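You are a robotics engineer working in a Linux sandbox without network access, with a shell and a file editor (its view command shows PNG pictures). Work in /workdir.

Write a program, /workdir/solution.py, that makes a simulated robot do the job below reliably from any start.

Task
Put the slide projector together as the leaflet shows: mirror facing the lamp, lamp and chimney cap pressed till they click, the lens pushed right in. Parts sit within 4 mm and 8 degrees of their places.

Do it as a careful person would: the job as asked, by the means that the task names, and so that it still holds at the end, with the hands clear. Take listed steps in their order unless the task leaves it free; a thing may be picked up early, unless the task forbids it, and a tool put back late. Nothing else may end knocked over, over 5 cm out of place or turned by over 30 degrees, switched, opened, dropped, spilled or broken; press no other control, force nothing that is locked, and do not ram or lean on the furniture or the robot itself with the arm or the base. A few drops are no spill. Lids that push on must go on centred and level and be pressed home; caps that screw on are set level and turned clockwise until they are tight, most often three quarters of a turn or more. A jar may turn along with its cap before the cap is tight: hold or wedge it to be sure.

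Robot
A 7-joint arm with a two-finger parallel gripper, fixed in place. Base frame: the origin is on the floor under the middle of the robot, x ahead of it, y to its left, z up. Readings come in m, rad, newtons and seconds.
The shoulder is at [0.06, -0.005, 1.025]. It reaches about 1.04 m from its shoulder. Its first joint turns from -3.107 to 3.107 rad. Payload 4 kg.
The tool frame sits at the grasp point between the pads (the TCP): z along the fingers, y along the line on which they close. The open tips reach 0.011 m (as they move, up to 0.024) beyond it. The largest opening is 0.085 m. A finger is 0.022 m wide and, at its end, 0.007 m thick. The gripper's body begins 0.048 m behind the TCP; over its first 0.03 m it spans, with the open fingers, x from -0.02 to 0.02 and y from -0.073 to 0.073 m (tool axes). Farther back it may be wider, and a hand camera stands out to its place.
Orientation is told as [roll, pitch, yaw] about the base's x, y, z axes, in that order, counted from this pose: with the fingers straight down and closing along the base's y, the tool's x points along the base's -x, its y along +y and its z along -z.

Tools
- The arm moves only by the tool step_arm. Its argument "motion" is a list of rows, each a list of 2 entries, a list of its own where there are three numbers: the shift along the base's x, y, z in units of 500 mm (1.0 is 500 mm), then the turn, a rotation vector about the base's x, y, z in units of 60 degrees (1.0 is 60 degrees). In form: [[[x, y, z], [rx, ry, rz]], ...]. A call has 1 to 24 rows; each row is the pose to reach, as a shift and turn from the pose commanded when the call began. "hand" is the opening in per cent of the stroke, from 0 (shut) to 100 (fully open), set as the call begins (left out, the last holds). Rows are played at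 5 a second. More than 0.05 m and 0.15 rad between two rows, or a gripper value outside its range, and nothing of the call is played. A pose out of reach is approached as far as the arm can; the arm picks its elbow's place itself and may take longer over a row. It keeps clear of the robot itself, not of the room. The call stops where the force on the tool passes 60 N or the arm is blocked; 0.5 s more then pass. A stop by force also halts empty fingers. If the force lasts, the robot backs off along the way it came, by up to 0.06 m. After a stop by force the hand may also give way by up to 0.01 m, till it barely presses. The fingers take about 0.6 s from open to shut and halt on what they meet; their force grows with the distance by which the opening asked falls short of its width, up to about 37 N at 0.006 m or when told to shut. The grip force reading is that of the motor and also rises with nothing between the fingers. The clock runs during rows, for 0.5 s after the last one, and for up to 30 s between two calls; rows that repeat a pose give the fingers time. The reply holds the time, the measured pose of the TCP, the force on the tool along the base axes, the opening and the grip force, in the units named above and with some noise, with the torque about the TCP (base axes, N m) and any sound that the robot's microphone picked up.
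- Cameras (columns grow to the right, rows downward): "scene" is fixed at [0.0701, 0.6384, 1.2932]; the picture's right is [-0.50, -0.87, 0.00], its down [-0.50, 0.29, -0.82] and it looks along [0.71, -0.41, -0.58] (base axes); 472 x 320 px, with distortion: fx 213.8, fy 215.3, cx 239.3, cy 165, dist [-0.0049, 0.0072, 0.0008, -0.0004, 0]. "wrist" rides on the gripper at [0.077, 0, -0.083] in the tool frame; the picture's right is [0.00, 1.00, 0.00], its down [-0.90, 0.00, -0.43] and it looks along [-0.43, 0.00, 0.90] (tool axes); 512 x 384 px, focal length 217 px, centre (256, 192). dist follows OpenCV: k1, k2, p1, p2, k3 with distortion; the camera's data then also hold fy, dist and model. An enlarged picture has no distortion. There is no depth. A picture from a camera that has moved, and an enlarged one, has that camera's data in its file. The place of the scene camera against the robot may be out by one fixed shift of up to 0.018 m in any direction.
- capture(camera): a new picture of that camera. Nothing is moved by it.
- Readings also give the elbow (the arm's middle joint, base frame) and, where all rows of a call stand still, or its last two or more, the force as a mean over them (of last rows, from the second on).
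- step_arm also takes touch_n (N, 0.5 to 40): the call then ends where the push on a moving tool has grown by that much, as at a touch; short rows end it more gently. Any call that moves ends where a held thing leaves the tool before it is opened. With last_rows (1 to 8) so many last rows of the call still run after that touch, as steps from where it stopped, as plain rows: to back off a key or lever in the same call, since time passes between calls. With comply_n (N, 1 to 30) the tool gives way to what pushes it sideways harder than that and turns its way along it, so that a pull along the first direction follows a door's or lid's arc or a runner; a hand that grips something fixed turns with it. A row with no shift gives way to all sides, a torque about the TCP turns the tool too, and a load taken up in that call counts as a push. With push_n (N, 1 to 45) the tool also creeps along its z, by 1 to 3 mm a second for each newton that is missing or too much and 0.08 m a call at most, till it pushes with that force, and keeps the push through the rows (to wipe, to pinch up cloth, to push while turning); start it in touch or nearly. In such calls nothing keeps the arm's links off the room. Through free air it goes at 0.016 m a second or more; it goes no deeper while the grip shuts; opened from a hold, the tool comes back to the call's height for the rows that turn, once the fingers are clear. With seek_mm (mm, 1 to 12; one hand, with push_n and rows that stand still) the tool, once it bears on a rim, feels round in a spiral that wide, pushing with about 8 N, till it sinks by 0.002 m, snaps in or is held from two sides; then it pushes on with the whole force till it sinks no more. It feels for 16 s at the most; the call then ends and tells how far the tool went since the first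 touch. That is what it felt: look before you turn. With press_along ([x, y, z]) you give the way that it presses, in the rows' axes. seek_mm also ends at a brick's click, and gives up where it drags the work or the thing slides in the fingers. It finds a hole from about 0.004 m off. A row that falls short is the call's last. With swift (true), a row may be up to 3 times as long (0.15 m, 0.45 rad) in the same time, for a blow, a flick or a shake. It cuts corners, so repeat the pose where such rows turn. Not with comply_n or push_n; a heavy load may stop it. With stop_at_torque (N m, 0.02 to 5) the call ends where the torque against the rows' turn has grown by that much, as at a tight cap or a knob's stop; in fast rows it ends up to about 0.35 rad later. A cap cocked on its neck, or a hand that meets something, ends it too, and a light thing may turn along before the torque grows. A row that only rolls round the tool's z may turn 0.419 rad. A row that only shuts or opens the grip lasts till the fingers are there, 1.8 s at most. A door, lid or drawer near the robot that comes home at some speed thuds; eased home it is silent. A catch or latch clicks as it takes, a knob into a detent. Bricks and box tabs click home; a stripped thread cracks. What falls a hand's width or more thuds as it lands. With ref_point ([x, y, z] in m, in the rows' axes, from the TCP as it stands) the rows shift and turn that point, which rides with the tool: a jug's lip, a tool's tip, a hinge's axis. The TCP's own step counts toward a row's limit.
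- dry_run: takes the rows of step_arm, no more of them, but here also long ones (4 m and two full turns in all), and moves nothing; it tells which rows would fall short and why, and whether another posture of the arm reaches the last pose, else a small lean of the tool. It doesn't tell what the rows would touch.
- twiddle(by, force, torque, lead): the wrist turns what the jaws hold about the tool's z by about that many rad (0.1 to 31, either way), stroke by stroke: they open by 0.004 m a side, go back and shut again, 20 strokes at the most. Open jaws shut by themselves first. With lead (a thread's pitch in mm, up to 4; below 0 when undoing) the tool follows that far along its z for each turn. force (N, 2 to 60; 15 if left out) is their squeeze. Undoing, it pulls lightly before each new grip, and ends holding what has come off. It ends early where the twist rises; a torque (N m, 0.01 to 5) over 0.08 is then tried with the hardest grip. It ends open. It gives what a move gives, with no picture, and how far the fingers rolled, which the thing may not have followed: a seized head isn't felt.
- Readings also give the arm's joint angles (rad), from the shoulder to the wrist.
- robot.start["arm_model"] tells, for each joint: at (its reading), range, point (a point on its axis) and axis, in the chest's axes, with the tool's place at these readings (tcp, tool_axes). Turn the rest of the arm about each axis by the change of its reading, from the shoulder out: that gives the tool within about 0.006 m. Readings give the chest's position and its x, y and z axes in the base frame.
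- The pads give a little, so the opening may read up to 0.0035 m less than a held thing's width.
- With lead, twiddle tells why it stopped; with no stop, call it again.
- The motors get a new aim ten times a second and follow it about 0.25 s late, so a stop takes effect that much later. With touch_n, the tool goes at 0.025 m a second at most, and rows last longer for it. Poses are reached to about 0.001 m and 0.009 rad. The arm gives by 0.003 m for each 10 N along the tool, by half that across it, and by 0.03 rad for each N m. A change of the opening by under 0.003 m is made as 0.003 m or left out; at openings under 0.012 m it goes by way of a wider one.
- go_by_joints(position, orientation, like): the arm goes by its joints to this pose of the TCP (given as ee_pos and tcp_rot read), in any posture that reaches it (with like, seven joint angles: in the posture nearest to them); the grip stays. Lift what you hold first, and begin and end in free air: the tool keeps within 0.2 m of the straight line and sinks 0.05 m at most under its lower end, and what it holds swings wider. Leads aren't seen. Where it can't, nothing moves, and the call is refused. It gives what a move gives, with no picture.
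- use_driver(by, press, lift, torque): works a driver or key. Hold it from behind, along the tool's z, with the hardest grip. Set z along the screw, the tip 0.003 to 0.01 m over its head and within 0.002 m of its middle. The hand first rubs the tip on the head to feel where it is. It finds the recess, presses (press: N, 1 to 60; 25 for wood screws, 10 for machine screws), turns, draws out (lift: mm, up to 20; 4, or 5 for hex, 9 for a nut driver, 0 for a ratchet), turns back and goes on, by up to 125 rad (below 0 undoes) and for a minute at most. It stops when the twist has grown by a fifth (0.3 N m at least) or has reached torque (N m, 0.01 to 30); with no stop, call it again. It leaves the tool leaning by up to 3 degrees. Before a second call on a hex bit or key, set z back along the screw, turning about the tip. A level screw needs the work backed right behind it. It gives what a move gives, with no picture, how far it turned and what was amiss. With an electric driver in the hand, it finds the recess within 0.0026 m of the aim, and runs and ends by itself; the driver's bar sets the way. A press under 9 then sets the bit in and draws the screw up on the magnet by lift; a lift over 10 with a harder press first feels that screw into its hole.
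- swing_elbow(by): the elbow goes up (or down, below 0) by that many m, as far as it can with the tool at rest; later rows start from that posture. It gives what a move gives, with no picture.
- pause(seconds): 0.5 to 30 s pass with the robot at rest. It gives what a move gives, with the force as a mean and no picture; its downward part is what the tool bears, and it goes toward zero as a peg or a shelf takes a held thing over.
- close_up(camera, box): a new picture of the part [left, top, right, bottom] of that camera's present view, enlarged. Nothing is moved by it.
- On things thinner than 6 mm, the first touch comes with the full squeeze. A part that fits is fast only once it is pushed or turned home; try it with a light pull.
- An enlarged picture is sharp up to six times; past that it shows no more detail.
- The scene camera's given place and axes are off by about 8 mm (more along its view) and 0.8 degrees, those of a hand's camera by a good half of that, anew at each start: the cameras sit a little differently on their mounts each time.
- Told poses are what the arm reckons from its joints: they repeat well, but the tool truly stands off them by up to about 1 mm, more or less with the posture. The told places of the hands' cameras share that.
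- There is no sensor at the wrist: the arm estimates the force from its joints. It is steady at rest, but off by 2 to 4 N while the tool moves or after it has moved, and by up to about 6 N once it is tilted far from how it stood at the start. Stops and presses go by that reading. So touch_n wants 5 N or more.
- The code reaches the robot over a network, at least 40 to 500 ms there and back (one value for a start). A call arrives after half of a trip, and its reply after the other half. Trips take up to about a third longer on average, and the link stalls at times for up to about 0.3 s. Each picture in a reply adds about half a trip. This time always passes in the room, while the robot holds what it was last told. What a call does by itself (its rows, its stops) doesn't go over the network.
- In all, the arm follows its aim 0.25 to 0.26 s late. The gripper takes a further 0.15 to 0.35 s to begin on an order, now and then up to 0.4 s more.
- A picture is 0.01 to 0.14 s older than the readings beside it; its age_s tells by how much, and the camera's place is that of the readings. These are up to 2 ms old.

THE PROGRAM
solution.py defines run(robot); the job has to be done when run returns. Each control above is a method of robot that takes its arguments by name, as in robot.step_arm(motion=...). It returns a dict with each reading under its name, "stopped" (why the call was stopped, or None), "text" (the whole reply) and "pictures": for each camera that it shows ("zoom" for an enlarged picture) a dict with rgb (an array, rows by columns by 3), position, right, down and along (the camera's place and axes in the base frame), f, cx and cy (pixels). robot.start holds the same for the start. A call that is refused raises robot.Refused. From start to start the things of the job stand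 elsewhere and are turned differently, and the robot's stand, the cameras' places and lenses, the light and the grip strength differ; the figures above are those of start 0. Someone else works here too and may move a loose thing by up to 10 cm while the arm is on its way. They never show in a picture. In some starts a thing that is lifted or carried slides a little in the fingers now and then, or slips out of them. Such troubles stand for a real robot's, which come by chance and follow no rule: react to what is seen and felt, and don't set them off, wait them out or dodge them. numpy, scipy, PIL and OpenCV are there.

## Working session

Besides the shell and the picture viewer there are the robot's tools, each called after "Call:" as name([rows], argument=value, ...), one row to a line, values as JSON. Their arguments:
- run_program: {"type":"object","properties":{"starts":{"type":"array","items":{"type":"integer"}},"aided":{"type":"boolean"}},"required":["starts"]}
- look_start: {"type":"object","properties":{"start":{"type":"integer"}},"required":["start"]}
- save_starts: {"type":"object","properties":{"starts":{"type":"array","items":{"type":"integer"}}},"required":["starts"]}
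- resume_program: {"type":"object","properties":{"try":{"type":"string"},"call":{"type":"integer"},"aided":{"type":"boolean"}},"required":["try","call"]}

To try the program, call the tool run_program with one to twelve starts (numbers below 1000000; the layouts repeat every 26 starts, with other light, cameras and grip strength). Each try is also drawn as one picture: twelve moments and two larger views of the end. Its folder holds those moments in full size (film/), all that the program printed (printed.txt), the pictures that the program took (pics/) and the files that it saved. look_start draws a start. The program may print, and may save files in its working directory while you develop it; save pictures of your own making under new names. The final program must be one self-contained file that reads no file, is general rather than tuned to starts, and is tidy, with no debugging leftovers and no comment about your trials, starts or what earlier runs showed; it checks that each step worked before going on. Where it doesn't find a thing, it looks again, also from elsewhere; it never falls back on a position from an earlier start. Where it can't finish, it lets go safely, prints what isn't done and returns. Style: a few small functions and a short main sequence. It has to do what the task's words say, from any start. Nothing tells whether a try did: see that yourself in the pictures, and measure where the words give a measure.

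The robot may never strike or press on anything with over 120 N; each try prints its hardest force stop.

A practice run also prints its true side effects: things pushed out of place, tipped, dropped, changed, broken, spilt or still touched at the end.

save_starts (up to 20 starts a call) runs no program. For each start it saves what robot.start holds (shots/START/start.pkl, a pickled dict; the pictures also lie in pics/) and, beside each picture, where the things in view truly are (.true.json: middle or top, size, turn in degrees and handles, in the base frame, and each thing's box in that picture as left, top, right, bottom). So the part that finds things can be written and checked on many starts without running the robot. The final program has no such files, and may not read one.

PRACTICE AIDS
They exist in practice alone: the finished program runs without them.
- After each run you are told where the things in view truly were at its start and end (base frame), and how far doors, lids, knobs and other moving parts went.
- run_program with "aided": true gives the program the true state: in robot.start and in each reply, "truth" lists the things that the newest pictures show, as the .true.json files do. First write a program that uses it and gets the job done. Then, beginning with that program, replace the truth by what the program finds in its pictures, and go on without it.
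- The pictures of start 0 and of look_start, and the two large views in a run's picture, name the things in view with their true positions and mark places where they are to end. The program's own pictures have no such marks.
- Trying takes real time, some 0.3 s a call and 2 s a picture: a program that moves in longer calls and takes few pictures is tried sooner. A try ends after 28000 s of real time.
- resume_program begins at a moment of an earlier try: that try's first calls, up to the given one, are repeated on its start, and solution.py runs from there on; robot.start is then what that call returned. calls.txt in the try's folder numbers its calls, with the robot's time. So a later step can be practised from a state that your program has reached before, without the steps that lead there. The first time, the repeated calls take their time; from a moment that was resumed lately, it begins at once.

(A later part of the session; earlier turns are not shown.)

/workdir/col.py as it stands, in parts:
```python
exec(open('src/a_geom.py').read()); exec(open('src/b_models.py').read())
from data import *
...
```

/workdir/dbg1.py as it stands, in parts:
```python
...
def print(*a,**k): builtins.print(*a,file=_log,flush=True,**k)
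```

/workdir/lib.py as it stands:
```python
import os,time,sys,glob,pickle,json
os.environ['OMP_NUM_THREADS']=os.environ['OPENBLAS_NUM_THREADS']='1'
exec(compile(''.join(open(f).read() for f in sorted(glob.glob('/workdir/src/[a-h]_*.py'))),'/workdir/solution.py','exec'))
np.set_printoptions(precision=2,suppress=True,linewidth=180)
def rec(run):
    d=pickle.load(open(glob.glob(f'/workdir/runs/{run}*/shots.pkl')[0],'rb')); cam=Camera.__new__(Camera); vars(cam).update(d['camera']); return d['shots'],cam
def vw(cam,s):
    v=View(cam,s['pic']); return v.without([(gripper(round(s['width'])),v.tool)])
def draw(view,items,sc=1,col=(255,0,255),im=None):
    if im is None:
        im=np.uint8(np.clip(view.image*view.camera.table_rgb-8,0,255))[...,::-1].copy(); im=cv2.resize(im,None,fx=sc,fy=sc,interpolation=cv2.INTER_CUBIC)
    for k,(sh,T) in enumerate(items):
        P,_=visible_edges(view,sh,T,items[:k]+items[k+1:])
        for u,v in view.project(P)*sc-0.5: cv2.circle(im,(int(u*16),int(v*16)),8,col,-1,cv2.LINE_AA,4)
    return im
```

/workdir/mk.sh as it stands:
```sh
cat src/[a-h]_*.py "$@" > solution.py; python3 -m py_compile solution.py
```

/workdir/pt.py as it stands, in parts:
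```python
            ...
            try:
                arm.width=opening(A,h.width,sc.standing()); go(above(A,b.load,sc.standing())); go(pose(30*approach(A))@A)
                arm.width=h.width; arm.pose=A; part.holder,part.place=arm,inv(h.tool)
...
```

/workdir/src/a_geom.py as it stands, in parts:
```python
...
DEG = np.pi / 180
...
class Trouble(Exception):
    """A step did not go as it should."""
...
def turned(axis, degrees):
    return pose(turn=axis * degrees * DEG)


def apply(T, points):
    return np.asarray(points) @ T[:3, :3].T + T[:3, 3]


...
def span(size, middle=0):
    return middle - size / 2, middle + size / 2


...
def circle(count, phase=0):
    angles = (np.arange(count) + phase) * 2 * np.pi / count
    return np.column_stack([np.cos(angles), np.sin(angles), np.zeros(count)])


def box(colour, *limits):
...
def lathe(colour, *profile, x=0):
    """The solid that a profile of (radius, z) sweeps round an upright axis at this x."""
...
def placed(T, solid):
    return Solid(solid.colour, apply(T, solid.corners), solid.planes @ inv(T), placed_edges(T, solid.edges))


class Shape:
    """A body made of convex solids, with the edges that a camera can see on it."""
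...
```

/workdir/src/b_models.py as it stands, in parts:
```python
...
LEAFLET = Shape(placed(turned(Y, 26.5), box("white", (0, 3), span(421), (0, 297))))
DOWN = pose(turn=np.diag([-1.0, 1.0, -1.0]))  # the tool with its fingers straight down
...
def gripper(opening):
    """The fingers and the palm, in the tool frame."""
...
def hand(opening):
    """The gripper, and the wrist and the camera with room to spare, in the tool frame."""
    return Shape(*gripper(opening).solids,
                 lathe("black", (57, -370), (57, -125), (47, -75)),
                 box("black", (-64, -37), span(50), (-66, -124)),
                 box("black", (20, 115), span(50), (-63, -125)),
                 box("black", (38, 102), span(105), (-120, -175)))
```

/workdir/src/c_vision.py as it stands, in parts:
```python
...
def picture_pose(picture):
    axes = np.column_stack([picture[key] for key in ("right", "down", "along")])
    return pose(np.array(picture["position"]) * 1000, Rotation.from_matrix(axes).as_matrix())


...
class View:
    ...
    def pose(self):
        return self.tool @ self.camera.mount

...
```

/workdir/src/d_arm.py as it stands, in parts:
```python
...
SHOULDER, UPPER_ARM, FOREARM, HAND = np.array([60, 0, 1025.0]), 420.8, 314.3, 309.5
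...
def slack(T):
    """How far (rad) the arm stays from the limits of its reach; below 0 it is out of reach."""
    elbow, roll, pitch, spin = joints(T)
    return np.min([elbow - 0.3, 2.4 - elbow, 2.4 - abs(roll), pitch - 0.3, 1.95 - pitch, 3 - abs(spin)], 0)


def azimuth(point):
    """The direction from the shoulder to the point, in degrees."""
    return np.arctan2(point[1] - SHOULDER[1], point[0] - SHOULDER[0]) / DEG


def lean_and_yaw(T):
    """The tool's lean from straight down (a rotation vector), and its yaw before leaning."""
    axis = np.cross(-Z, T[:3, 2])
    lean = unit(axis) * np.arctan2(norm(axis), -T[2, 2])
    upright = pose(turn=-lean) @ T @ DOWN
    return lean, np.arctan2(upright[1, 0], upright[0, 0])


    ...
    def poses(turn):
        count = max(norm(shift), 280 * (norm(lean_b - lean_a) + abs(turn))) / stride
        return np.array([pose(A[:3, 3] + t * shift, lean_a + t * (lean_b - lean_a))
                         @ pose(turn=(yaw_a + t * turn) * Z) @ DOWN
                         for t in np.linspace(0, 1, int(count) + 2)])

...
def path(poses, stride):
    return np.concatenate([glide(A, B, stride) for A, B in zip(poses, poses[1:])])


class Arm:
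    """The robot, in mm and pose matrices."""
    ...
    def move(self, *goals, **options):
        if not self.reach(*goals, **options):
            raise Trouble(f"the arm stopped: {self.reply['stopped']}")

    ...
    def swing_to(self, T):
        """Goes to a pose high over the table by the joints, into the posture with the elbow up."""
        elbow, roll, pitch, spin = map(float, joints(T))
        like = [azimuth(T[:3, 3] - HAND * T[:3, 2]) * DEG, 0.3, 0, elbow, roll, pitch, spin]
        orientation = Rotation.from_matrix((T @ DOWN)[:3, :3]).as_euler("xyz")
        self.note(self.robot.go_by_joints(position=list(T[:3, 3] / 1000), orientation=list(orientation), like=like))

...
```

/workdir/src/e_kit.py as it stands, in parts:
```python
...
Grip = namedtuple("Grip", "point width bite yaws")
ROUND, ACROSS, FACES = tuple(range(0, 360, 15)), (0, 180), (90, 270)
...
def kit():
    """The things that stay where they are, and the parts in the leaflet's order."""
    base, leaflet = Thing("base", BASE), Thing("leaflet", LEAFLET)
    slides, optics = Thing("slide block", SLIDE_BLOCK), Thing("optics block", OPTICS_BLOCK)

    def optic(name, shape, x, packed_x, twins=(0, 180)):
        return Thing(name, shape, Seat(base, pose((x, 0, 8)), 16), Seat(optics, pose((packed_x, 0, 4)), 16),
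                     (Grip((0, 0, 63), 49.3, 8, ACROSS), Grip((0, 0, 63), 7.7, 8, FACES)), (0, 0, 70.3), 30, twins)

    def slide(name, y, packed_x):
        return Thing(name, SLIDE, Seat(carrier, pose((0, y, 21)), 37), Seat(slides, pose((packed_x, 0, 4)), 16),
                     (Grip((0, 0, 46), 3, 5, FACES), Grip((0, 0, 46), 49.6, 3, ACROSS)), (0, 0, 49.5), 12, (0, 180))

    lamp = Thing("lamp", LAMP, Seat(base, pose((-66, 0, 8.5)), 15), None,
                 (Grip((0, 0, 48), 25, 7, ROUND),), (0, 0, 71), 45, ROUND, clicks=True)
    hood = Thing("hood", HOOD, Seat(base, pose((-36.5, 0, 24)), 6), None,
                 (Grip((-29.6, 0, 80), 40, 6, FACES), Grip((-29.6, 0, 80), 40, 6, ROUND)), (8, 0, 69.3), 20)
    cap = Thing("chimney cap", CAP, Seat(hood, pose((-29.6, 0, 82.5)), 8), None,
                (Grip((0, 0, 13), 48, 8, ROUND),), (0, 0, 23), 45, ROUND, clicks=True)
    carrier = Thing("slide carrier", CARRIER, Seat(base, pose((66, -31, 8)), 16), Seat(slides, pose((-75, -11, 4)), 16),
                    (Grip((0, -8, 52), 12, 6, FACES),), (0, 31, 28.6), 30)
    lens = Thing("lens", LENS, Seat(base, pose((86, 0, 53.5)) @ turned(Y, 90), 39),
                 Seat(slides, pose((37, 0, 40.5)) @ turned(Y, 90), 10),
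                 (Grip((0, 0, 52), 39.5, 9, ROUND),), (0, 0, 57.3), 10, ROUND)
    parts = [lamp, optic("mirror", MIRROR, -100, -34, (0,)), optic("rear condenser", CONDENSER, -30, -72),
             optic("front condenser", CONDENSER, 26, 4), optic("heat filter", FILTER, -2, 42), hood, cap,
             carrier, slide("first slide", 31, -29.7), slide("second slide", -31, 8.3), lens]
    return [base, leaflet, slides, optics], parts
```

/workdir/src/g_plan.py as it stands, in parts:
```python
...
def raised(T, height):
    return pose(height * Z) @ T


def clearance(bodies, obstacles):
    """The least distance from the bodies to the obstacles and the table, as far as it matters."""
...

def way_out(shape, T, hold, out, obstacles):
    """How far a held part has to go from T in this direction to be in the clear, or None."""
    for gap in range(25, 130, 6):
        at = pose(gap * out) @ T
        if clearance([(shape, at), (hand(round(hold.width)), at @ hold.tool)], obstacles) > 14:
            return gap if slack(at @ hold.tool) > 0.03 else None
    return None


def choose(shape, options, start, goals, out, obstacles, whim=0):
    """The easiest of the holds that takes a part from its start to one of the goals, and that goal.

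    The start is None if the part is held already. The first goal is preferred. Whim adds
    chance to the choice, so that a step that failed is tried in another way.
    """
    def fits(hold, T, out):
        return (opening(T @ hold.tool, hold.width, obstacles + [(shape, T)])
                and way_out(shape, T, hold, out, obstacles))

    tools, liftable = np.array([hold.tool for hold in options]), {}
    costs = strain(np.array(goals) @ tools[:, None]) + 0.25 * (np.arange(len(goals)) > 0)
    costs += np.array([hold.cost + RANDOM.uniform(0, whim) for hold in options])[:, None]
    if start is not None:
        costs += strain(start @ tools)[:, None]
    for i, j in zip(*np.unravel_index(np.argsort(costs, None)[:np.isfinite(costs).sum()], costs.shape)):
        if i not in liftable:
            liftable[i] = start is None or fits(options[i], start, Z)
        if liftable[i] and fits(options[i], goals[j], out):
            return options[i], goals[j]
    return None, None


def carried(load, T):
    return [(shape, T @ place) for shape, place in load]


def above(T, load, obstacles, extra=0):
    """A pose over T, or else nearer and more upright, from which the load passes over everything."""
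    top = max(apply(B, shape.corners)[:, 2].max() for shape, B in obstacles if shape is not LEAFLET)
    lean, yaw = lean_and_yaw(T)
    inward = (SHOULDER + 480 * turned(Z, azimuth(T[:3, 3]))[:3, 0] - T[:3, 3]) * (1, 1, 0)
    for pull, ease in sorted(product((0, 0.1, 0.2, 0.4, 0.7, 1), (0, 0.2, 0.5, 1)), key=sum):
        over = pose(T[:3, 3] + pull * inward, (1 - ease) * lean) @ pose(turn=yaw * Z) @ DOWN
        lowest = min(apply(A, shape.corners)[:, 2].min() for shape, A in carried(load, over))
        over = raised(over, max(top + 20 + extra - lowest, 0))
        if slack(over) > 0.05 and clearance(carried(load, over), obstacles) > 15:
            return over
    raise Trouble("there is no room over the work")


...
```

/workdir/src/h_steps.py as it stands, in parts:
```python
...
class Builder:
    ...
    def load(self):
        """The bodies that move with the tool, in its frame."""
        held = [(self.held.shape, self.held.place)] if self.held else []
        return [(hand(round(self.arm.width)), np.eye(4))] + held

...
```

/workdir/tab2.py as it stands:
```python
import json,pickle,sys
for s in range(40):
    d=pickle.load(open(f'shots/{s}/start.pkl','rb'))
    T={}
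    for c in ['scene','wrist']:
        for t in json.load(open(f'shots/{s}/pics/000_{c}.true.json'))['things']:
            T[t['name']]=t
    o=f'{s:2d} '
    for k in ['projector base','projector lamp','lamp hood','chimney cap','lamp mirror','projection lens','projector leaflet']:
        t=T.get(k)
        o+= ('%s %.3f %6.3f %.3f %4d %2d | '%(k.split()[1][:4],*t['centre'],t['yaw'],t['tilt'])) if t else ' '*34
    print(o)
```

View /workdir/start0/pics/000_scene.png

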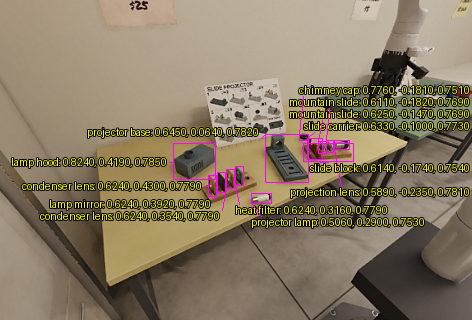

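```bash
cd /workdir; python3 tab2.py | head -40; ls runs; cat runs/018*/log.txt | head -30; cat runs/018*/calls.txt | head; ls
```

```text
 0 base 0.645  0.064 0.782  -18  0 | lamp 0.506  0.290 0.753  167 90 | hood 0.824  0.419 0.785  -66  0 | cap 0.776 -0.181 0.751   47  0 | mirr 0.624  0.392 0.779  -90  0 | lens 0.589 -0.235 0.781 -112  0 |                                   
 1 base 0.676  0.098 0.782   21  0 | lamp 0.640  0.228 0.752   83 90 | hood 0.837  0.453 0.785 -104  0 | cap 0.814 -0.126 0.751   76  0 | mirr 0.496  0.372 0.779  -88  0 | lens 0.674 -0.187 0.781  -68  0 |                                   
 2 base 0.680  0.089 0.782   26  0 | lamp 0.759  0.279 0.753  167 90 | hood 0.749  0.468 0.785   93  0 | cap 0.895 -0.138 0.751   85  0 | mirr 0.540  0.372 0.779  -90  0 | lens 0.692 -0.259 0.781  -54  0 |                                   
 3 base 0.623 -0.015 0.782  171  0 | lamp 0.584  0.161 0.753  -46 90 | hood 0.764  0.200 0.785  -97  0 | cap 0.702 -0.259 0.751  -30  0 | mirr 0.526  0.350 0.779 -111  0 | lens 0.549 -0.309 0.781 -105  0 | leaf 0.939 -0.036 0.873  -89  0 | 
 4 base 0.529  0.025 0.782  150  0 | lamp 0.488  0.226 0.752  112 90 | hood 0.646  0.315 0.785   86  0 | cap 0.726 -0.047 0.751  163  0 | mirr 0.513  0.425 0.779 -124  0 | lens 0.477 -0.333 0.781 -119  0 |                                   
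 5 base 0.591 -0.012 0.782   10  0 | lamp 0.551  0.270 0.753   65 90 | hood 0.651  0.403 0.785   -1  0 | cap 0.706 -0.163 0.751  -97  0 | mirr 0.431  0.354 0.779  -87  0 | lens 0.490 -0.344 0.781  -90  0 |                                   
 6 base 0.613  0.039 0.782  123  0 | lamp 0.617  0.276 0.753  153 90 | hood 0.850  0.333 0.785 -126  0 | cap 0.619 -0.253 0.751  138  0 | mirr 0.452  0.335 0.779 -100  0 | lens 0.492 -0.347 0.781  -85  0 |                                   
 7 base 0.577  0.026 0.782  -89  0 | lamp 0.715  0.316 0.753 -155 90 | hood 0.743  0.182 0.785  -20  0 | cap 0.716 -0.105 0.751   88  0 | mirr 0.521  0.454 0.779  -99  0 | lens 0.572 -0.317 0.781  -80  0 |                                   
 8 base 0.713  0.076 0.782  -98  0 | lamp 0.578 -0.017 0.753  134 90 | hood 0.803  0.343 0.785   52  0 | cap 0.741 -0.147 0.751 -141  0 | mirr 0.571  0.328 0.779  -91  0 | lens 0.629 -0.443 0.781  -74  0 |                                   
 9 base 0.685  0.089 0.782 -166  0 | lamp 0.510  0.410 0.752  175 90 | hood 0.828  0.483 0.785 -149  0 | cap 0.793 -0.038 0.751  103  0 | mirr 0.639  0.383 0.779 -113  0 | lens 0.633 -0.254 0.781  -78  0 |                                   
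10 base 0.529  0.168 0.782 -107  0 | lamp 0.497  0.372 0.753  -14 90 | hood 0.804  0.481 0.785   -4  0 | cap 0.687  0.132 0.751  100  0 | mirr 0.564  0.510 0.779  -89  0 | lens 0.711 -0.172 0.781  -54  0 |                                   
11 base 0.674 -0.033 0.782  152  0 | lamp 0.744  0.169 0.753   76 90 | hood 0.837  0.359 0.785   69  0 | cap 0.795 -0.231 0.751  -75  0 | mirr 0.625  0.255 0.779  -93  0 | lens 0.630 -0.337 0.781  -71  0 |                                   
12 base 0.570 -0.029 0.782  -56  0 | lamp 0.587  0.318 0.753   13 90 | hood 0.722  0.288 0.785  125  0 | cap 0.684 -0.234 0.751  123  0 | mirr 0.482  0.277 0.779  -86  0 | lens 0.484 -0.385 0.781 -107  0 |                                   
13 base 0.585  0.061 0.782  -92  0 | lamp 0.617  0.228 0.753  -83 90 | hood 0.763  0.326 0.785 -112  0 | cap 0.510 -0.132 0.751   87  0 | mirr 0.462  0.380 0.779  -88  0 | lens 0.533 -0.388 0.781  -84  0 |                                   
14 base 0.566  0.150 0.782  -33  0 | lamp 0.422  0.351 0.753 -134 90 | hood 0.785  0.461 0.785  -77  0 | cap 0.506 -0.017 0.751   97  0 | mirr 0.536  0.445 0.779  -98  0 | lens 0.541 -0.325 0.781 -104  0 |                                   
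15 base 0.484 -0.002 0.782  -87  0 | lamp 0.508  0.169 0.753   76 90 | hood 0.711  0.152 0.785   -6  0 | cap 0.730 -0.252 0.751  -24  0 | mirr 0.500  0.342 0.779 -113  0 | lens 0.532 -0.424 0.781  -77  0 |                                   
16 base 0.608  0.042 0.782   31  0 | lamp 0.637  0.268 0.753  162 90 | hood 0.773  0.326 0.785  162  0 | cap 0.782 -0.138 0.751   33  0 | mirr 0.504  0.348 0.779  -75  0 | lens 0.660 -0.412 0.781 -112  0 |                                   
17 base 0.668  0.073 0.782  -13  0 | lamp 0.474  0.257 0.753  -25 90 | hood 0.829  0.434 0.785   62  0 | cap 0.689 -0.089 0.751 -100  0 | mirr 0.563  0.426 0.779  -89  0 | lens 0.496 -0.238 0.781  -94  0 |                                   
18 base 0.624  0.086 0.782  128  0 | lamp 0.564  0.275 0.753  -48 90 | hood 0.953  0.366 0.785  -22  0 | cap 0.799  0.053 0.751  170  0 | mirr 0.661  0.393 0.779  -84  0 | lens 0.573 -0.253 0.781  -93  0 |                                   
19 base 0.674  0.064 0.782  -61  0 | lamp 0.703  0.283 0.752 -157 90 | hood 0.883  0.309 0.785  172  0 | cap 0.826 -0.119 0.751   95  0 | mirr 0.534  0.360 0.779  -92  0 | lens 0.654 -0.297 0.781  -69  0 |                                   
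20 base 0.509 -0.006 0.782   73  0 | lamp 0.477  0.198 0.753 -157 90 | hood 0.688  0.267 0.785 -117  0 | cap 0.656 -0.054 0.751  -15  0 | mirr 0.462  0.407 0.779  -65  0 | lens 0.591 -0.408 0.781 -101  0 |                                   
21 base 0.616  0.111 0.782  127  0 | lamp 0.636  0.396 0.753  -61 90 | hood 0.811  0.243 0.785   87  0 | cap 0.779 -0.130 0.751   91  0 | mirr 0.539  0.406 0.779  -99  0 | lens 0.551 -0.261 0.781  -74  0 |                                   
22 base 0.705  0.034 0.782   12  0 | lamp 0.712  0.146 0.753 -103 90 | hood 0.843  0.287 0.785 -134  0 | cap 0.793 -0.163 0.751  170  0 | mirr 0.652  0.371 0.779  -69  0 | lens 0.679 -0.327 0.781  -81  0 |                                   
23 base 0.793  0.040 0.782  161  0 | lamp 0.569  0.238 0.752  -91 90 | hood 0.736  0.449 0.785  140  0 | cap 0.749 -0.171 0.751   13  0 | mirr 0.665  0.285 0.779  -90  0 | lens 0.655 -0.388 0.781 -125  0 |                                   
24 base 0.591  0.023 0.782   27  0 | lamp 0.631  0.243 0.753  102 90 | hood 0.770  0.280 0.785  173  0 | cap 0.814 -0.197 0.751    6  0 | mirr 0.479  0.342 0.779  -89  0 | lens 0.573 -0.321 0.781 -115  0 |                                   
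25 base 0.653 -0.045 0.782  -80  0 | lamp 0.528  0.184 0.753  139 90 | hood 0.775  0.291 0.785   92  0 | cap 0.793 -0.237 0.751   -6  0 | mirr 0.631  0.279 0.779  -75  0 | lens 0.591 -0.398 0.781 -121  0 |                                   
26 base 0.645  0.064 0.782  -18  0 | lamp 0.506  0.290 0.753  167 90 | hood 0.824  0.419 0.785  -66  0 | cap 0.776 -0.181 0.751   47  0 | mirr 0.624  0.392 0.779  -90  0 | lens 0.589 -0.235 0.781 -112  0 |                                   
27 base 0.676  0.098 0.782   21  0 | lamp 0.640  0.228 0.752   83 90 | hood 0.837  0.453 0.785 -104  0 | cap 0.814 -0.126 0.751   76  0 | mirr 0.496  0.372 0.779  -88  0 | lens 0.674 -0.187 0.781  -68  0 |                                   
28 base 0.680  0.089 0.782   26  0 | lamp 0.759  0.279 0.753  167 90 | hood 0.749  0.468 0.785   93  0 | cap 0.895 -0.138 0.751   85  0 | mirr 0.540  0.372 0.779  -90  0 | lens 0.692 -0.259 0.781  -54  0 |                                   
29 base 0.623 -0.015 0.782  171  0 | lamp 0.584  0.162 0.753  -46 90 | hood 0.764  0.200 0.785  -97  0 | cap 0.702 -0.259 0.751  -30  0 | mirr 0.526  0.350 0.779 -111  0 | lens 0.549 -0.309 0.781 -105  0 |                                   
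30 base 0.529  0.025 0.782  150  0 | lamp 0.488  0.226 0.752  112 90 | hood 0.646  0.315 0.785   86  0 | cap 0.726 -0.048 0.751  163  0 | mirr 0.513  0.425 0.779 -124  0 | lens 0.477 -0.333 0.781 -119  0 |                                   
31 base 0.591 -0.012 0.782   10  0 | lamp 0.551  0.270 0.753   65 90 | hood 0.651  0.403 0.785   -1  0 | cap 0.706 -0.163 0.751  -97  0 | mirr 0.431  0.354 0.779  -87  0 | lens 0.490 -0.344 0.781  -90  0 |                                   
32 base 0.613  0.039 0.782  123  0 | lamp 0.617  0.276 0.753  153 90 | hood 0.850  0.333 0.785 -126  0 | cap 0.619 -0.253 0.751  138  0 | mirr 0.452  0.335 0.779 -100  0 | lens 0.492 -0.347 0.781  -85  0 |                                   
33 base 0.577  0.026 0.782  -89  0 | lamp 0.715  0.316 0.753 -155 90 | hood 0.743  0.182 0.785  -20  0 | cap 0.716 -0.105 0.751   88  0 | mirr 0.521  0.454 0.779  -99  0 | lens 0.572 -0.317 0.781  -80  0 |                                   
34 base 0.713  0.076 0.782  -98  0 | lamp 0.578 -0.017 0.753  134 90 | hood 0.803  0.343 0.785   52  0 | cap 0.741 -0.147 0.751 -141  0 | mirr 0.571  0.328 0.779  -91  0 | lens 0.629 -0.443 0.781  -74  0 |                                   
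35 base 0.685  0.089 0.782 -166  0 | lamp 0.510  0.410 0.752  175 90 | hood 0.828  0.483 0.785 -149  0 | cap 0.793 -0.038 0.751  103  0 | mirr 0.639  0.383 0.779 -113  0 | lens 0.633 -0.254 0.781  -78  0 |                                   
36 base 0.529  0.168 0.782 -107  0 | lamp 0.497  0.372 0.753  -14 90 | hood 0.804  0.480 0.785   -4  0 | cap 0.687  0.132 0.751  100  0 | mirr 0.564  0.510 0.779  -89  0 | lens 0.711 -0.173 0.781  -54  0 |                                   
37 base 0.674 -0.033 0.782  152  0 | lamp 0.744  0.169 0.753   76 90 | hood 0.837  0.358 0.785   69  0 | cap 0.795 -0.232 0.751  -75  0 | mirr 0.625  0.255 0.779  -93  0 | lens 0.630 -0.337 0.781  -71  0 |                                   
38 base 0.570 -0.029 0.782  -56  0 | lamp 0.587  0.318 0.753   13 90 | hood 0.722  0.288 0.785  125  0 | cap 0.684 -0.234 0.751  123  0 | mirr 0.482  0.277 0.779  -86  0 | lens 0.484 -0.385 0.781 -107  0 |                                   
39 base 0.585  0.061 0.782  -92  0 | lamp 0.617  0.228 0.753  -83 90 | hood 0.763  0.326 0.785 -112  0 | cap 0.510 -0.132 0.751   87  0 | mirr 0.462  0.380 0.779  -88  0 | lens 0.533 -0.388 0.781  -84  0 |                                   
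002_start1
004_start0
005_start0
006_start0
007_start0
008_start13
009_start13
010_start13
011_start13
012_start13
013_start13
014_start13
015_start13
016_start13
017_start14
017_start18
017_start2
017_start23
017_start31
017_start32
017_start35
017_start4
018_start12
   survey
  #1 1.2s 2 hand=100.0 [ 454.5  -69.5 1099. ] [0. 0. 0.] F [ 0.2 -0.3  0.1] w 85.2 J [ 0.1  0.2  0.4  1.5 -0.1  1.5 -2.9]
  #2 2.6s 2 [ 454.5  -69.5 1099. ] [0. 0. 0.] F [ 0.1 -0.3  0.1] w 85.2 J [ 0.1  0.2  0.4  1.5 -0.1  1.5 -2.9]
  #3 11.9s go_by_joints [ 481.8 -248.  1125.6] [ -0.  20. 149.] F [-1.7  1.4 -0.1] w 85.2 J [-0.6  0.2 -0.1  1.5  0.   1.2 -0. ]
  #4 13.3s 2 [ 482.4 -247.2 1125.7] [  0.  20. 150.] F [-2.2  0.1 -0.2] w 85.2 J [-0.6  0.2 -0.1  1.5  0.   1.1 -0. ]
  #5 pic
  #6 16.1s 5 [ 620.1 -173.  1139.7] [  0.  32. 163.] F [-2.8 -0.1 -0.3] w 85.2 J [-0.4  0.3 -0.2  1.4  0.1  0.9 -0.1]
  #7 pic
  #8 19.9s 10 [ 619.8  174.5 1138.5] [   0.   32. -162.] F [-3.2 -0.5  0.2] w 85.2 J [-0.   0.3 -0.4  1.4  0.2  0.9 -0.1]
  #9 pic
  #10 22.5s 5 [ 481.5  247.9 1125.8] [   0.   20. -150.] F [ 0.  -1.  -0.1] w 85.2 J [ 0.1  0.2 -0.5  1.5  0.1  1.1 -0.1]
  #11 pic
   /survey 
  #12 pic
    find leaflet 1 True 0.32 [928.7  13.3 873.6] 0.8s
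    find base 1 False 0.14  1.5s
  !! TROUBLE the base is not in sight
Traceback (most recent call last):
  File "solution.py", line 1246, in run
    try: _run(Spy(robot))
         ~~~~^^^^^^^^^^^^
  File "solution.py", line 1177, in run
    builder.get_bearings()
    ~~~~~~~~~~~~~~~~~~~~^^
  File "solution.py", line 1215, in g
    t=time.process_time(); r=f(self,*a,**k)
                             ~^^^^^^^^^^^^^
  File "solution.py", line 1035, in get_bearings
    raise Trouble("the base is not in sight")
<run_path>.Trouble: the base is not in sight
1 1.2 s step_arm
2 2.6 s step_arm
3 11.9 s go_by_joints
4 13.3 s step_arm
5 13.9 s capture
6 16.1 s step_arm
7 16.5 s capture
8 19.9 s step_arm
9 20.3 s capture
10 22.5 s step_arm
__pycache__
col.py
col2.py
data.py
dbg.py
dbg1.py
e1.py
e2.py
e3.py
grip0.py
kin.py
lib.py
lib0.py
lib1.py
m1.png
m14.png
m2.png
m32.png
mb.png
mc.png
meas.py
meas2.py
meas3.py
meas4.py
meas5.py
meas6.py
meas7.py
meas8.py
meas9.py
mh.png
mk.sh
ml.png
mo.png
mont.py
mount13.pkl
ms.png
o1.txt
o2.txt
ortho.py
pics
pt.py
runs
shots
solution.py
src
start0
t1.py
t2.py
tab.py
tab2.py
tab3.py
vis0.py
vt.py
```

```bash
cd /workdir; ls runs/018*/ runs/018*/film runs/009*/pics runs/010*/pics runs/011*/pics | head -100; cat runs/018*/film/*.json 2>/dev/null | head -c 600
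```

```text
runs/009_start13/pics:
000_scene.json
000_scene.png
000_wrist.json
000_wrist.png
004_wrist.json
004_wrist.png
006_wrist.json
006_wrist.png
008_wrist.json
008_wrist.png
010_wrist.json
010_wrist.png
013_wrist.json
013_wrist.png
015_wrist.json
015_wrist.png
017_wrist.json
017_wrist.png
020_wrist.json
020_wrist.png
022_wrist.json
022_wrist.png
024_wrist.json
024_wrist.png

runs/010_start13/pics:
000_scene.json
000_scene.png
000_wrist.json
000_wrist.png
006_zoom.json
006_zoom.png
009_zoom.json
009_zoom.png
011_zoom.json
011_zoom.png
014_zoom.json
014_zoom.png
016_zoom.json
016_zoom.png
021_zoom.json
021_zoom.png
022_zoom.json
022_zoom.png
026_zoom.json
026_zoom.png
027_zoom.json
027_zoom.png
031_zoom.json
031_zoom.png
032_zoom.json
032_zoom.png
035_wrist.json
035_wrist.png
038_wrist.json
038_wrist.png
041_wrist.json
041_wrist.png

runs/011_start13/pics:
000_scene.json
000_scene.png
000_wrist.json
000_wrist.png
005_zoom.json
005_zoom.png
007_zoom.json
007_zoom.png
010_zoom.json
010_zoom.png
012_zoom.json
012_zoom.png
019_zoom.json
019_zoom.png
021_zoom.json
021_zoom.png
024_zoom.json
024_zoom.png
026_zoom.json
026_zoom.png
028_zoom.json
028_zoom.png
031_zoom.json
031_zoom.png
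033_zoom.json
033_zoom.png
035_zoom.json
035_zoom.png

runs/018_start12/:
calls.txt
film
film.png
log.txt
pics
printed.txt
shots.pkl
solution.py
```

```bash
cd /workdir; cat > hx.py <<'EOF'

def run(robot):
    import pickle
    arm=Arm(robot); out=[]
    sp=robot.start['pictures']['scene']; C=picture_pose(sp)
    P=apply(C,(0,-30,420))
    az=np.degrees(np.arctan2(C[1,2],C[0,2]))
    for k,yaw in enumerate((az+90,az+180,az+270)):
        T=pose((P[0],P[1],1150))@turned(Z,yaw)@DOWN
        try: arm.swing_to(T)
        except Exception as e: print(e); continue
        arm.move(T)
        q=apply(inv(C),apply(arm.pose,(0,0,-110))); u,v=sp['cx']+sp['f']*q[0]/q[2],sp['cy']+sp['f']*q[1]/q[2]
        b=[int(max(u-90,0)),int(max(v-80,0)),int(u+90),int(v+80)]
        out.append((robot.close_up(camera='scene',box=b)['pictures']['zoom'],arm.pose))
    pickle.dump(out,open('hand.pkl','wb'))
EOF
sh mk.sh hx.py
```

```text
(no output)
```

Call:
run_program(starts=[12])

```text
start 12: the program ran to its end; ended at 36 s after 9 calls; force stops 0; side effects: none; picture: runs/019_start12/film.png
truly, at the start (base frame, m): projector base middle [0.57, -0.029, 0.782], turned -56.0 degrees; lamp mirror middle [0.482, 0.277, 0.779], turned -86.0 degrees; condenser lens middle [0.48, 0.315, 0.779], turned -86.0 degrees; heat filter middle [0.487, 0.201, 0.779], turned -86.0 degrees; condenser lens middle [0.484, 0.239, 0.779], turned -86.0 degrees; lamp hood middle [0.722, 0.288, 0.785], turned 125.0 degrees; slide carrier middle [0.516, -0.248, 0.773], turned -107.0 degrees; mountain slide middle [0.513, -0.294, 0.769], turned -107.0 degrees; mountain slide middle [0.502, -0.331, 0.769], turned -107.0 degrees; projection lens middle [0.484, -0.385, 0.781], turned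 -107.0 degrees; projector lamp middle [0.587, 0.318, 0.753], turned 13.0 degrees; chimney cap middle [0.684, -0.234, 0.751], turned 123.0 degrees; slide block middle [0.504, -0.322, 0.754], turned -107.0 degrees
truly, at the end (base frame, m): projector base middle [0.57, -0.029, 0.782], turned -56.0 degrees; lamp mirror middle [0.482, 0.277, 0.779], turned -86.0 degrees; condenser lens middle [0.48, 0.315, 0.779], turned -86.0 degrees; heat filter middle [0.487, 0.201, 0.779], turned -86.0 degrees; condenser lens middle [0.484, 0.239, 0.779], turned -86.0 degrees; lamp hood middle [0.722, 0.288, 0.785], turned 125.0 degrees; slide carrier middle [0.516, -0.248, 0.773], turned -107.0 degrees; mountain slide middle [0.513, -0.294, 0.769], turned -107.0 degrees; mountain slide middle [0.502, -0.331, 0.769], turned -107.0 degrees; projection lens middle [0.484, -0.385, 0.781], turned -107.0 degrees; projector lamp middle [0.587, 0.318, 0.753], turned 13.0 degrees; chimney cap middle [0.684, -0.234, 0.751], turned 123.0 degrees; slide block middle [0.504, -0.322, 0.754], turned -107.0 degrees
```

```bash
cd /workdir; cat > t3.py <<'EOF'
from lib import *
out=pickle.load(open('runs/019_start12/hand.pkl','rb')); ims=[]
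for p,T in out:
    im=np.ascontiguousarray(np.uint8(255*(p['rgb'][...,::-1]/255.)**0.55)); C=picture_pose(p)
    for s in hand(85).solids[10:]:
        q=apply(inv(C)@T,s.corners); uv=np.array([p['cx'],p['cy']])+p['f']*q[:,:2]/q[:,2:]
        cv2.polylines(im,[cv2.convexHull(np.int32(uv))],True,(255,0,255),1)
    q=apply(inv(C)@T,[(0,0,0),(77,0,-83)]); uv=np.array([p['cx'],p['cy']])+p['f']*q[:,:2]/q[:,2:]
    for u in uv: cv2.circle(im,tuple(np.int32(u)),3,(0,255,0),-1)
    ims.append(im)
h=min(i.shape[0] for i in ims); cv2.imwrite('m1.png',np.hstack([i[:h] for i in ims])); print([i.shape for i in ims])
EOF
python3 t3.py
```

```text
[(319, 472, 3), (319, 472, 3), (319, 472, 3)]
```

View /workdir/m1.png

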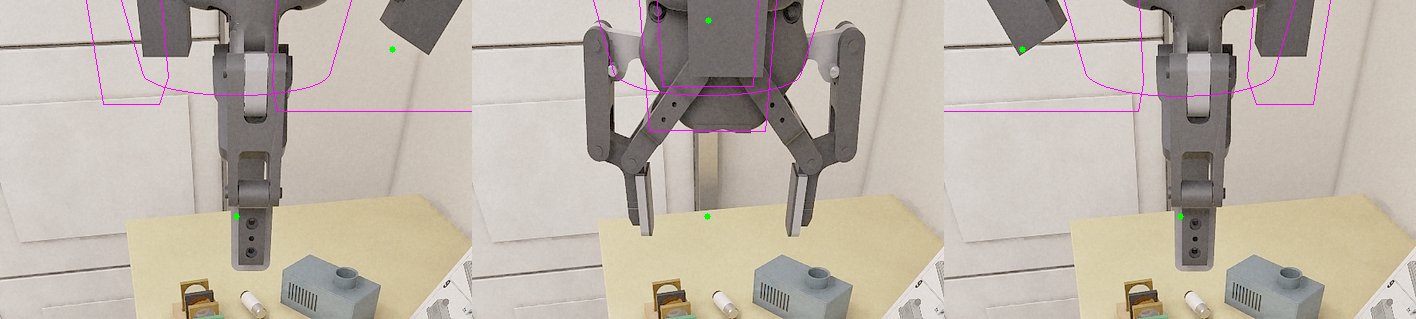

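```bash
cd /workdir; sed -i 's/P=apply(C,(0,-30,420))/P=apply(C,(0,-30,520))/; s/1150))/1040))/; s/b=\[.*/b=[int(max(u-90,0)),int(max(v-85,0)),int(u+90),int(v+55)]/' hx.py; sh mk.sh hx.py
```

```text
(no output)
```

Call:
run_program(starts=[12])

```text
start 12: the program ran to its end; ended at 36 s after 9 calls; force stops 0; side effects: none; picture: runs/020_start12/film.png
truly, at the start (base frame, m): projector base middle [0.57, -0.029, 0.782], turned -56.0 degrees; lamp mirror middle [0.482, 0.277, 0.779], turned -86.0 degrees; condenser lens middle [0.48, 0.315, 0.779], turned -86.0 degrees; heat filter middle [0.487, 0.201, 0.779], turned -86.0 degrees; condenser lens middle [0.484, 0.239, 0.779], turned -86.0 degrees; lamp hood middle [0.722, 0.288, 0.785], turned 125.0 degrees; slide carrier middle [0.516, -0.248, 0.773], turned -107.0 degrees; mountain slide middle [0.513, -0.294, 0.769], turned -107.0 degrees; mountain slide middle [0.502, -0.331, 0.769], turned -107.0 degrees; projection lens middle [0.484, -0.385, 0.781], turned -107.0 degrees; projector lamp middle [0.587, 0.318, 0.753], turned 13.0 degrees; chimney cap middle [0.684, -0.234, 0.751], turned 123.0 degrees; slide block middle [0.504, -0.322, 0.754], turned -107.0 degrees
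truly, at the end (base frame, m): projector base middle [0.57, -0.029, 0.782], turned -56.0 degrees; lamp mirror middle [0.482, 0.277, 0.779], turned -86.0 degrees; condenser lens middle [0.48, 0.315, 0.779], turned -86.0 degrees; heat filter middle [0.487, 0.201, 0.779], turned -86.0 degrees; condenser lens middle [0.484, 0.239, 0.779], turned -86.0 degrees; lamp hood middle [0.722, 0.288, 0.785], turned 125.0 degrees; slide carrier middle [0.516, -0.248, 0.773], turned -107.0 degrees; mountain slide middle [0.513, -0.294, 0.769], turned -107.0 degrees; mountain slide middle [0.502, -0.331, 0.769], turned -107.0 degrees; projection lens middle [0.484, -0.385, 0.781], turned -107.0 degrees; projector lamp middle [0.587, 0.318, 0.753], turned 13.0 degrees; chimney cap middle [0.684, -0.234, 0.751], turned 123.0 degrees; slide block middle [0.504, -0.322, 0.754], turned -107.0 degrees
```

```bash
cd /workdir; sed -i 's/019_/020_/' t3.py; python3 t3.py
```

```text
[(319, 472, 3), (319, 472, 3), (319, 472, 3)]
```

View /workdir/m1.png

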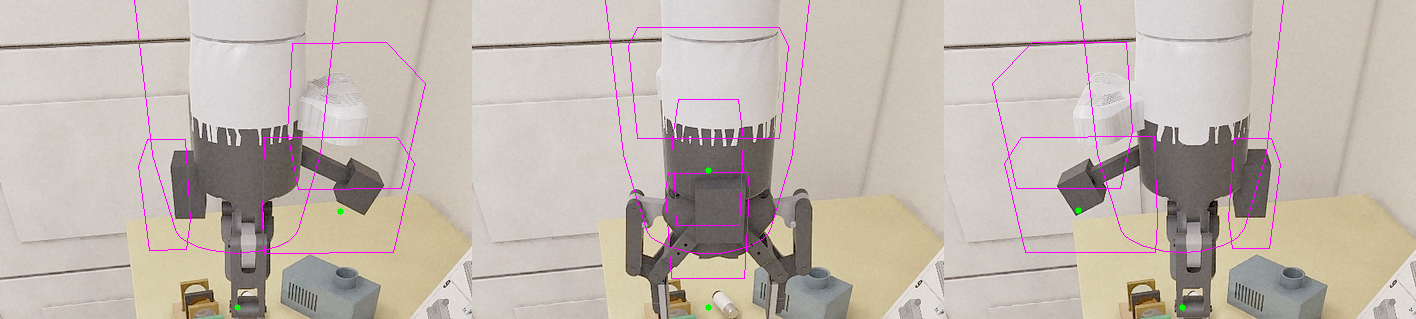

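```bash
cd /workdir; python3 - <<'EOF'
import re
def sub(f,a,b):
    s=open(f).read(); assert a in s,(f,a); open(f,'w').write(s.replace(a,b))
s=open('src/b_models.py').read()
i=s.index('    return Shape(*gripper(opening).solids,')
s=s[:i]+'''    return Shape(*gripper(opening).solids,
                 lathe("black", (53, -370), (51, -125), (46, -84)),
                 box("black", (-62, -37), span(44), (-72, -140)),
                 box("black", (40, 75), span(30), (-100, -135)),
                 box("black", (40, 96), span(100), (-128, -200)),
                 placed(pose((77, 0, -83)) @ turned(Y, -25.5), box("black", span(40), span(40), (3, -44))))
'''
open('src/b_models.py','w').write(s)
sub('src/e_kit.py','Grip((0, -8, 52), 12, 6, FACES)','Grip((0, -8, 54), 12, 5, FACES)')
sub('src/e_kit.py','(Grip((0, 0, 52), 39.5, 9, ROUND),)','(Grip((0, 0, 52), 39.5, 9, ROUND), Grip((0, 0, 59), 39.5, 9, ROUND))')
s=open('src/g_plan.py').read()
i=s.index('def way_out'); j=s.index('def choose')
s=s[:i]+'''def way_out(shape, T, hold, out, obstacles):
    """How far a held part has to go from T in this direction to be in the clear, or None."""
    for gap in range(12, 130, 6):
        at = pose(gap * out) @ T
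        if slack(at @ hold.tool) < 0.03 or clearance([(hand(round(hold.width)), at @ hold.tool)], obstacles) < 1.4:
            break
        if gap > 20 and clearance([(shape, at)], obstacles) > 7:
            return gap
    return None


'''+s[j:]
i=s.index('def above')
s=s[:i]+'''def passable(poses, load, obstacles, margin):
    """Whether the arm can take the load through the poses, keeping as far off things as at the ends."""
    margin = min(margin, *[clearance(carried(load, T), obstacles) - 1 for T in (poses[0], poses[-1])])
    steps = path(poses, 12)
    return (slack(steps).min() > min(0.02, slack(poses[0]) - 0.02)
            and all(clearance(carried(load, T), obstacles) > margin for T in steps))


def above(T, load, obstacles, extra=0):
    """A pose over T, drawn in or leant as the reach demands, from which the load passes over everything."""
    top = max(apply(B, shape.corners)[:, 2].max() for shape, B in obstacles if shape is not LEAFLET)
    (lean, yaw), outward = lean_and_yaw(T), turned(Z, azimuth(T[:3, 3]))[:3, 0]
    changes = product((0, 20, 50, 100, 200), (0, 5, 10, 20), (0, 0.2, 0.5, 1))
    for pull, tip, ease in sorted(changes, key=lambda sizes: np.dot(sizes, (1, 3, 100))):
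        over = pose(T[:3, 3] - pull * outward, (1 - ease) * lean + tip * DEG * np.cross(outward, Z))
        over = over @ pose(turn=yaw * Z) @ DOWN
        lowest = min(apply(A, shape.corners)[:, 2].min() for shape, A in carried(load, over))
        over = raised(over, max(top + 20 + extra - lowest, 0))
        if (slack(over) > 0.1 and clearance(carried(load, over), obstacles) > 15
                and passable([T, over], load, obstacles, 8)):
            return over
    raise Trouble("there is no room over the work")


def route(start, goal, load, obstacles):
    """The poses by which the load gets from start to goal without touching anything."""
    def inside(T):
        place = SHOULDER + 450 * turned(Z, azimuth(T[:3, 3]))[:3, 0]
        return pose((*place[:2], T[2, 3] + 20), lean_and_yaw(T)[1] * Z) @ DOWN

    if passable([start, goal], load, obstacles, 8 if norm((goal - start)[:2, 3]) < 90 else 25):
        return [goal]
    for extra in (0, 30, 70, 130):
        first, last = (above(T, load, obstacles, extra) for T in (start, goal))
        for vias in [first, last], [first, inside(first), inside(last), last]:
            if passable(vias, load, obstacles, 15):
                return [*vias, goal]
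    raise Trouble("there is no clear way")
'''
open('src/g_plan.py','w').write(s)
EOF
sed -i 's/go(above(A,b.load,sc.standing())); go(pose(30\*approach(A))@A)/A30=pose(30*approach(A))@A; go(above(A30,b.load,sc.standing())); go(A30)/' pt.py
(python3 pt.py $(seq 0 12) > o1.txt 2>&1 &  python3 pt.py $(seq 13 25) > o2.txt 2>&1; wait); cat o1.txt o2.txt
```

```text
 0 45/45c0.20  0/0         15/15c0.15  0/0         0/0         29/29       15/15       0/0         0/0         0/0         15/15c0.35  5
 1 44/45c0.20  0/0         0/0         0/0         0/0         NONE        15/15       0/0         15/15c0.15  15/15       21/21c0.60  5
 2 46/45c0.60  0/0         0/0         0/0         0/0         29/29       30/29c0.20  0/0         15/15       15/15       15/21c0.60  5
 3 14/75       0/0         0/0         0/0         0/0         15/15       0/0         0/0         0/0         0/0         0/0         4
 4 33/59c0.60  0/0         0/0         0/0         0/0         0/0         0/0         0/0         0/0         0/0         0/0         4
 5 14/75c0.20  0/0         0/0         0/0         0/0         15/15       0/0         0/0         0/0         0/0         15/15c0.35  4
 6 29/59       0/0         0/0         0/0         0/0         45/45c0.35  0/0         0/0         0/0         0/0         0/0         5
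 7 NONE        0/0         0/0         0/0         0/0         0/0         0/0         0/0         0/0         0/0         0/0         3
 8 44/45c0.20  15/15       0/0         0/0         0/0         45/45c0.35  14/14       0/0         0/0         0/0         15/15c0.35  4
 9 44/45c0.20  15/15       15/15       0/0         0/0         45/45c0.35  15/15       0/0         0/0         0/0         0/0         4
10 21/75c0.60  15/15       15/15       0/0         0/0         29/29c0.15  0/0         0/0         0/0         0/0         0/0         5
11 14/75c0.60  15/14       0/0         0/0         0/0         29/29c0.15  15/14       0/0         0/0         0/0         0/0         5
12 29/59       0/0         0/0         0/0         0/0         14/15c0.15  0/0         0/0         0/0         0/0         0/0         4
13 14/75       0/0         0/0         0/0         0/0         29/30c0.15  15/15       0/0         0/0         0/0         0/0         5
14 33/59c0.60  0/0         0/0         0/0         0/0         29/29c0.15  15/15       0/0         0/0         0/0         0/0         4
15 29/59       0/0         0/0         0/0         0/0         0/0         14/15       0/0         0/0         0/0         0/0         4
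16 29/59       0/0         0/0         0/0         0/0         29/30c0.15  15/15       15/15       15/15       15/15       15/15c0.20  5
17 14/75       0/0         0/0         0/0         0/0         29/29c0.15  0/0         0/0         0/0         0/0         15/15c0.35  4
18 14/75c0.60  15/15       15/15c0.15  15/15       15/15       NONE        14/15       0/0         0/0c0.15    0/0t        0/0         5
19 29/59       0/0         0/0         0/0         0/0         NONE        15/14       0/0         0/0         0/0         0/0         4
20 NONE        0/0         0/0         0/0         0/0         15/15c0.15  0/0         0/0         0/0c0.15    0/0t        0/0         5
21 NONE        0/0         0/0         0/0         0/0         15/15       15/15       0/0         0/0         0/0         0/0         4
22 NONE        15/15c0.15  15/15c0.15  0/0         0/0         NONE        14/15       15/15c0.60  15/15c0.15  15/15c0.75  NONE        8
23 14/75       29/29       15/14       15/14       15/14       29/29c0.15  29/29c0.20  0/0c0.60    14/14t      14/14t      14/0        4
24 14/75       0/0         0/0         0/0         0/0         29/29c0.15  15/14       0/0         0/0         0/0         0/0         4
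25 45/45c0.20  0/0         0/0         0/0         0/0         15/15c0.15  15/15       0/0         0/0         0/0         0/0         4
```

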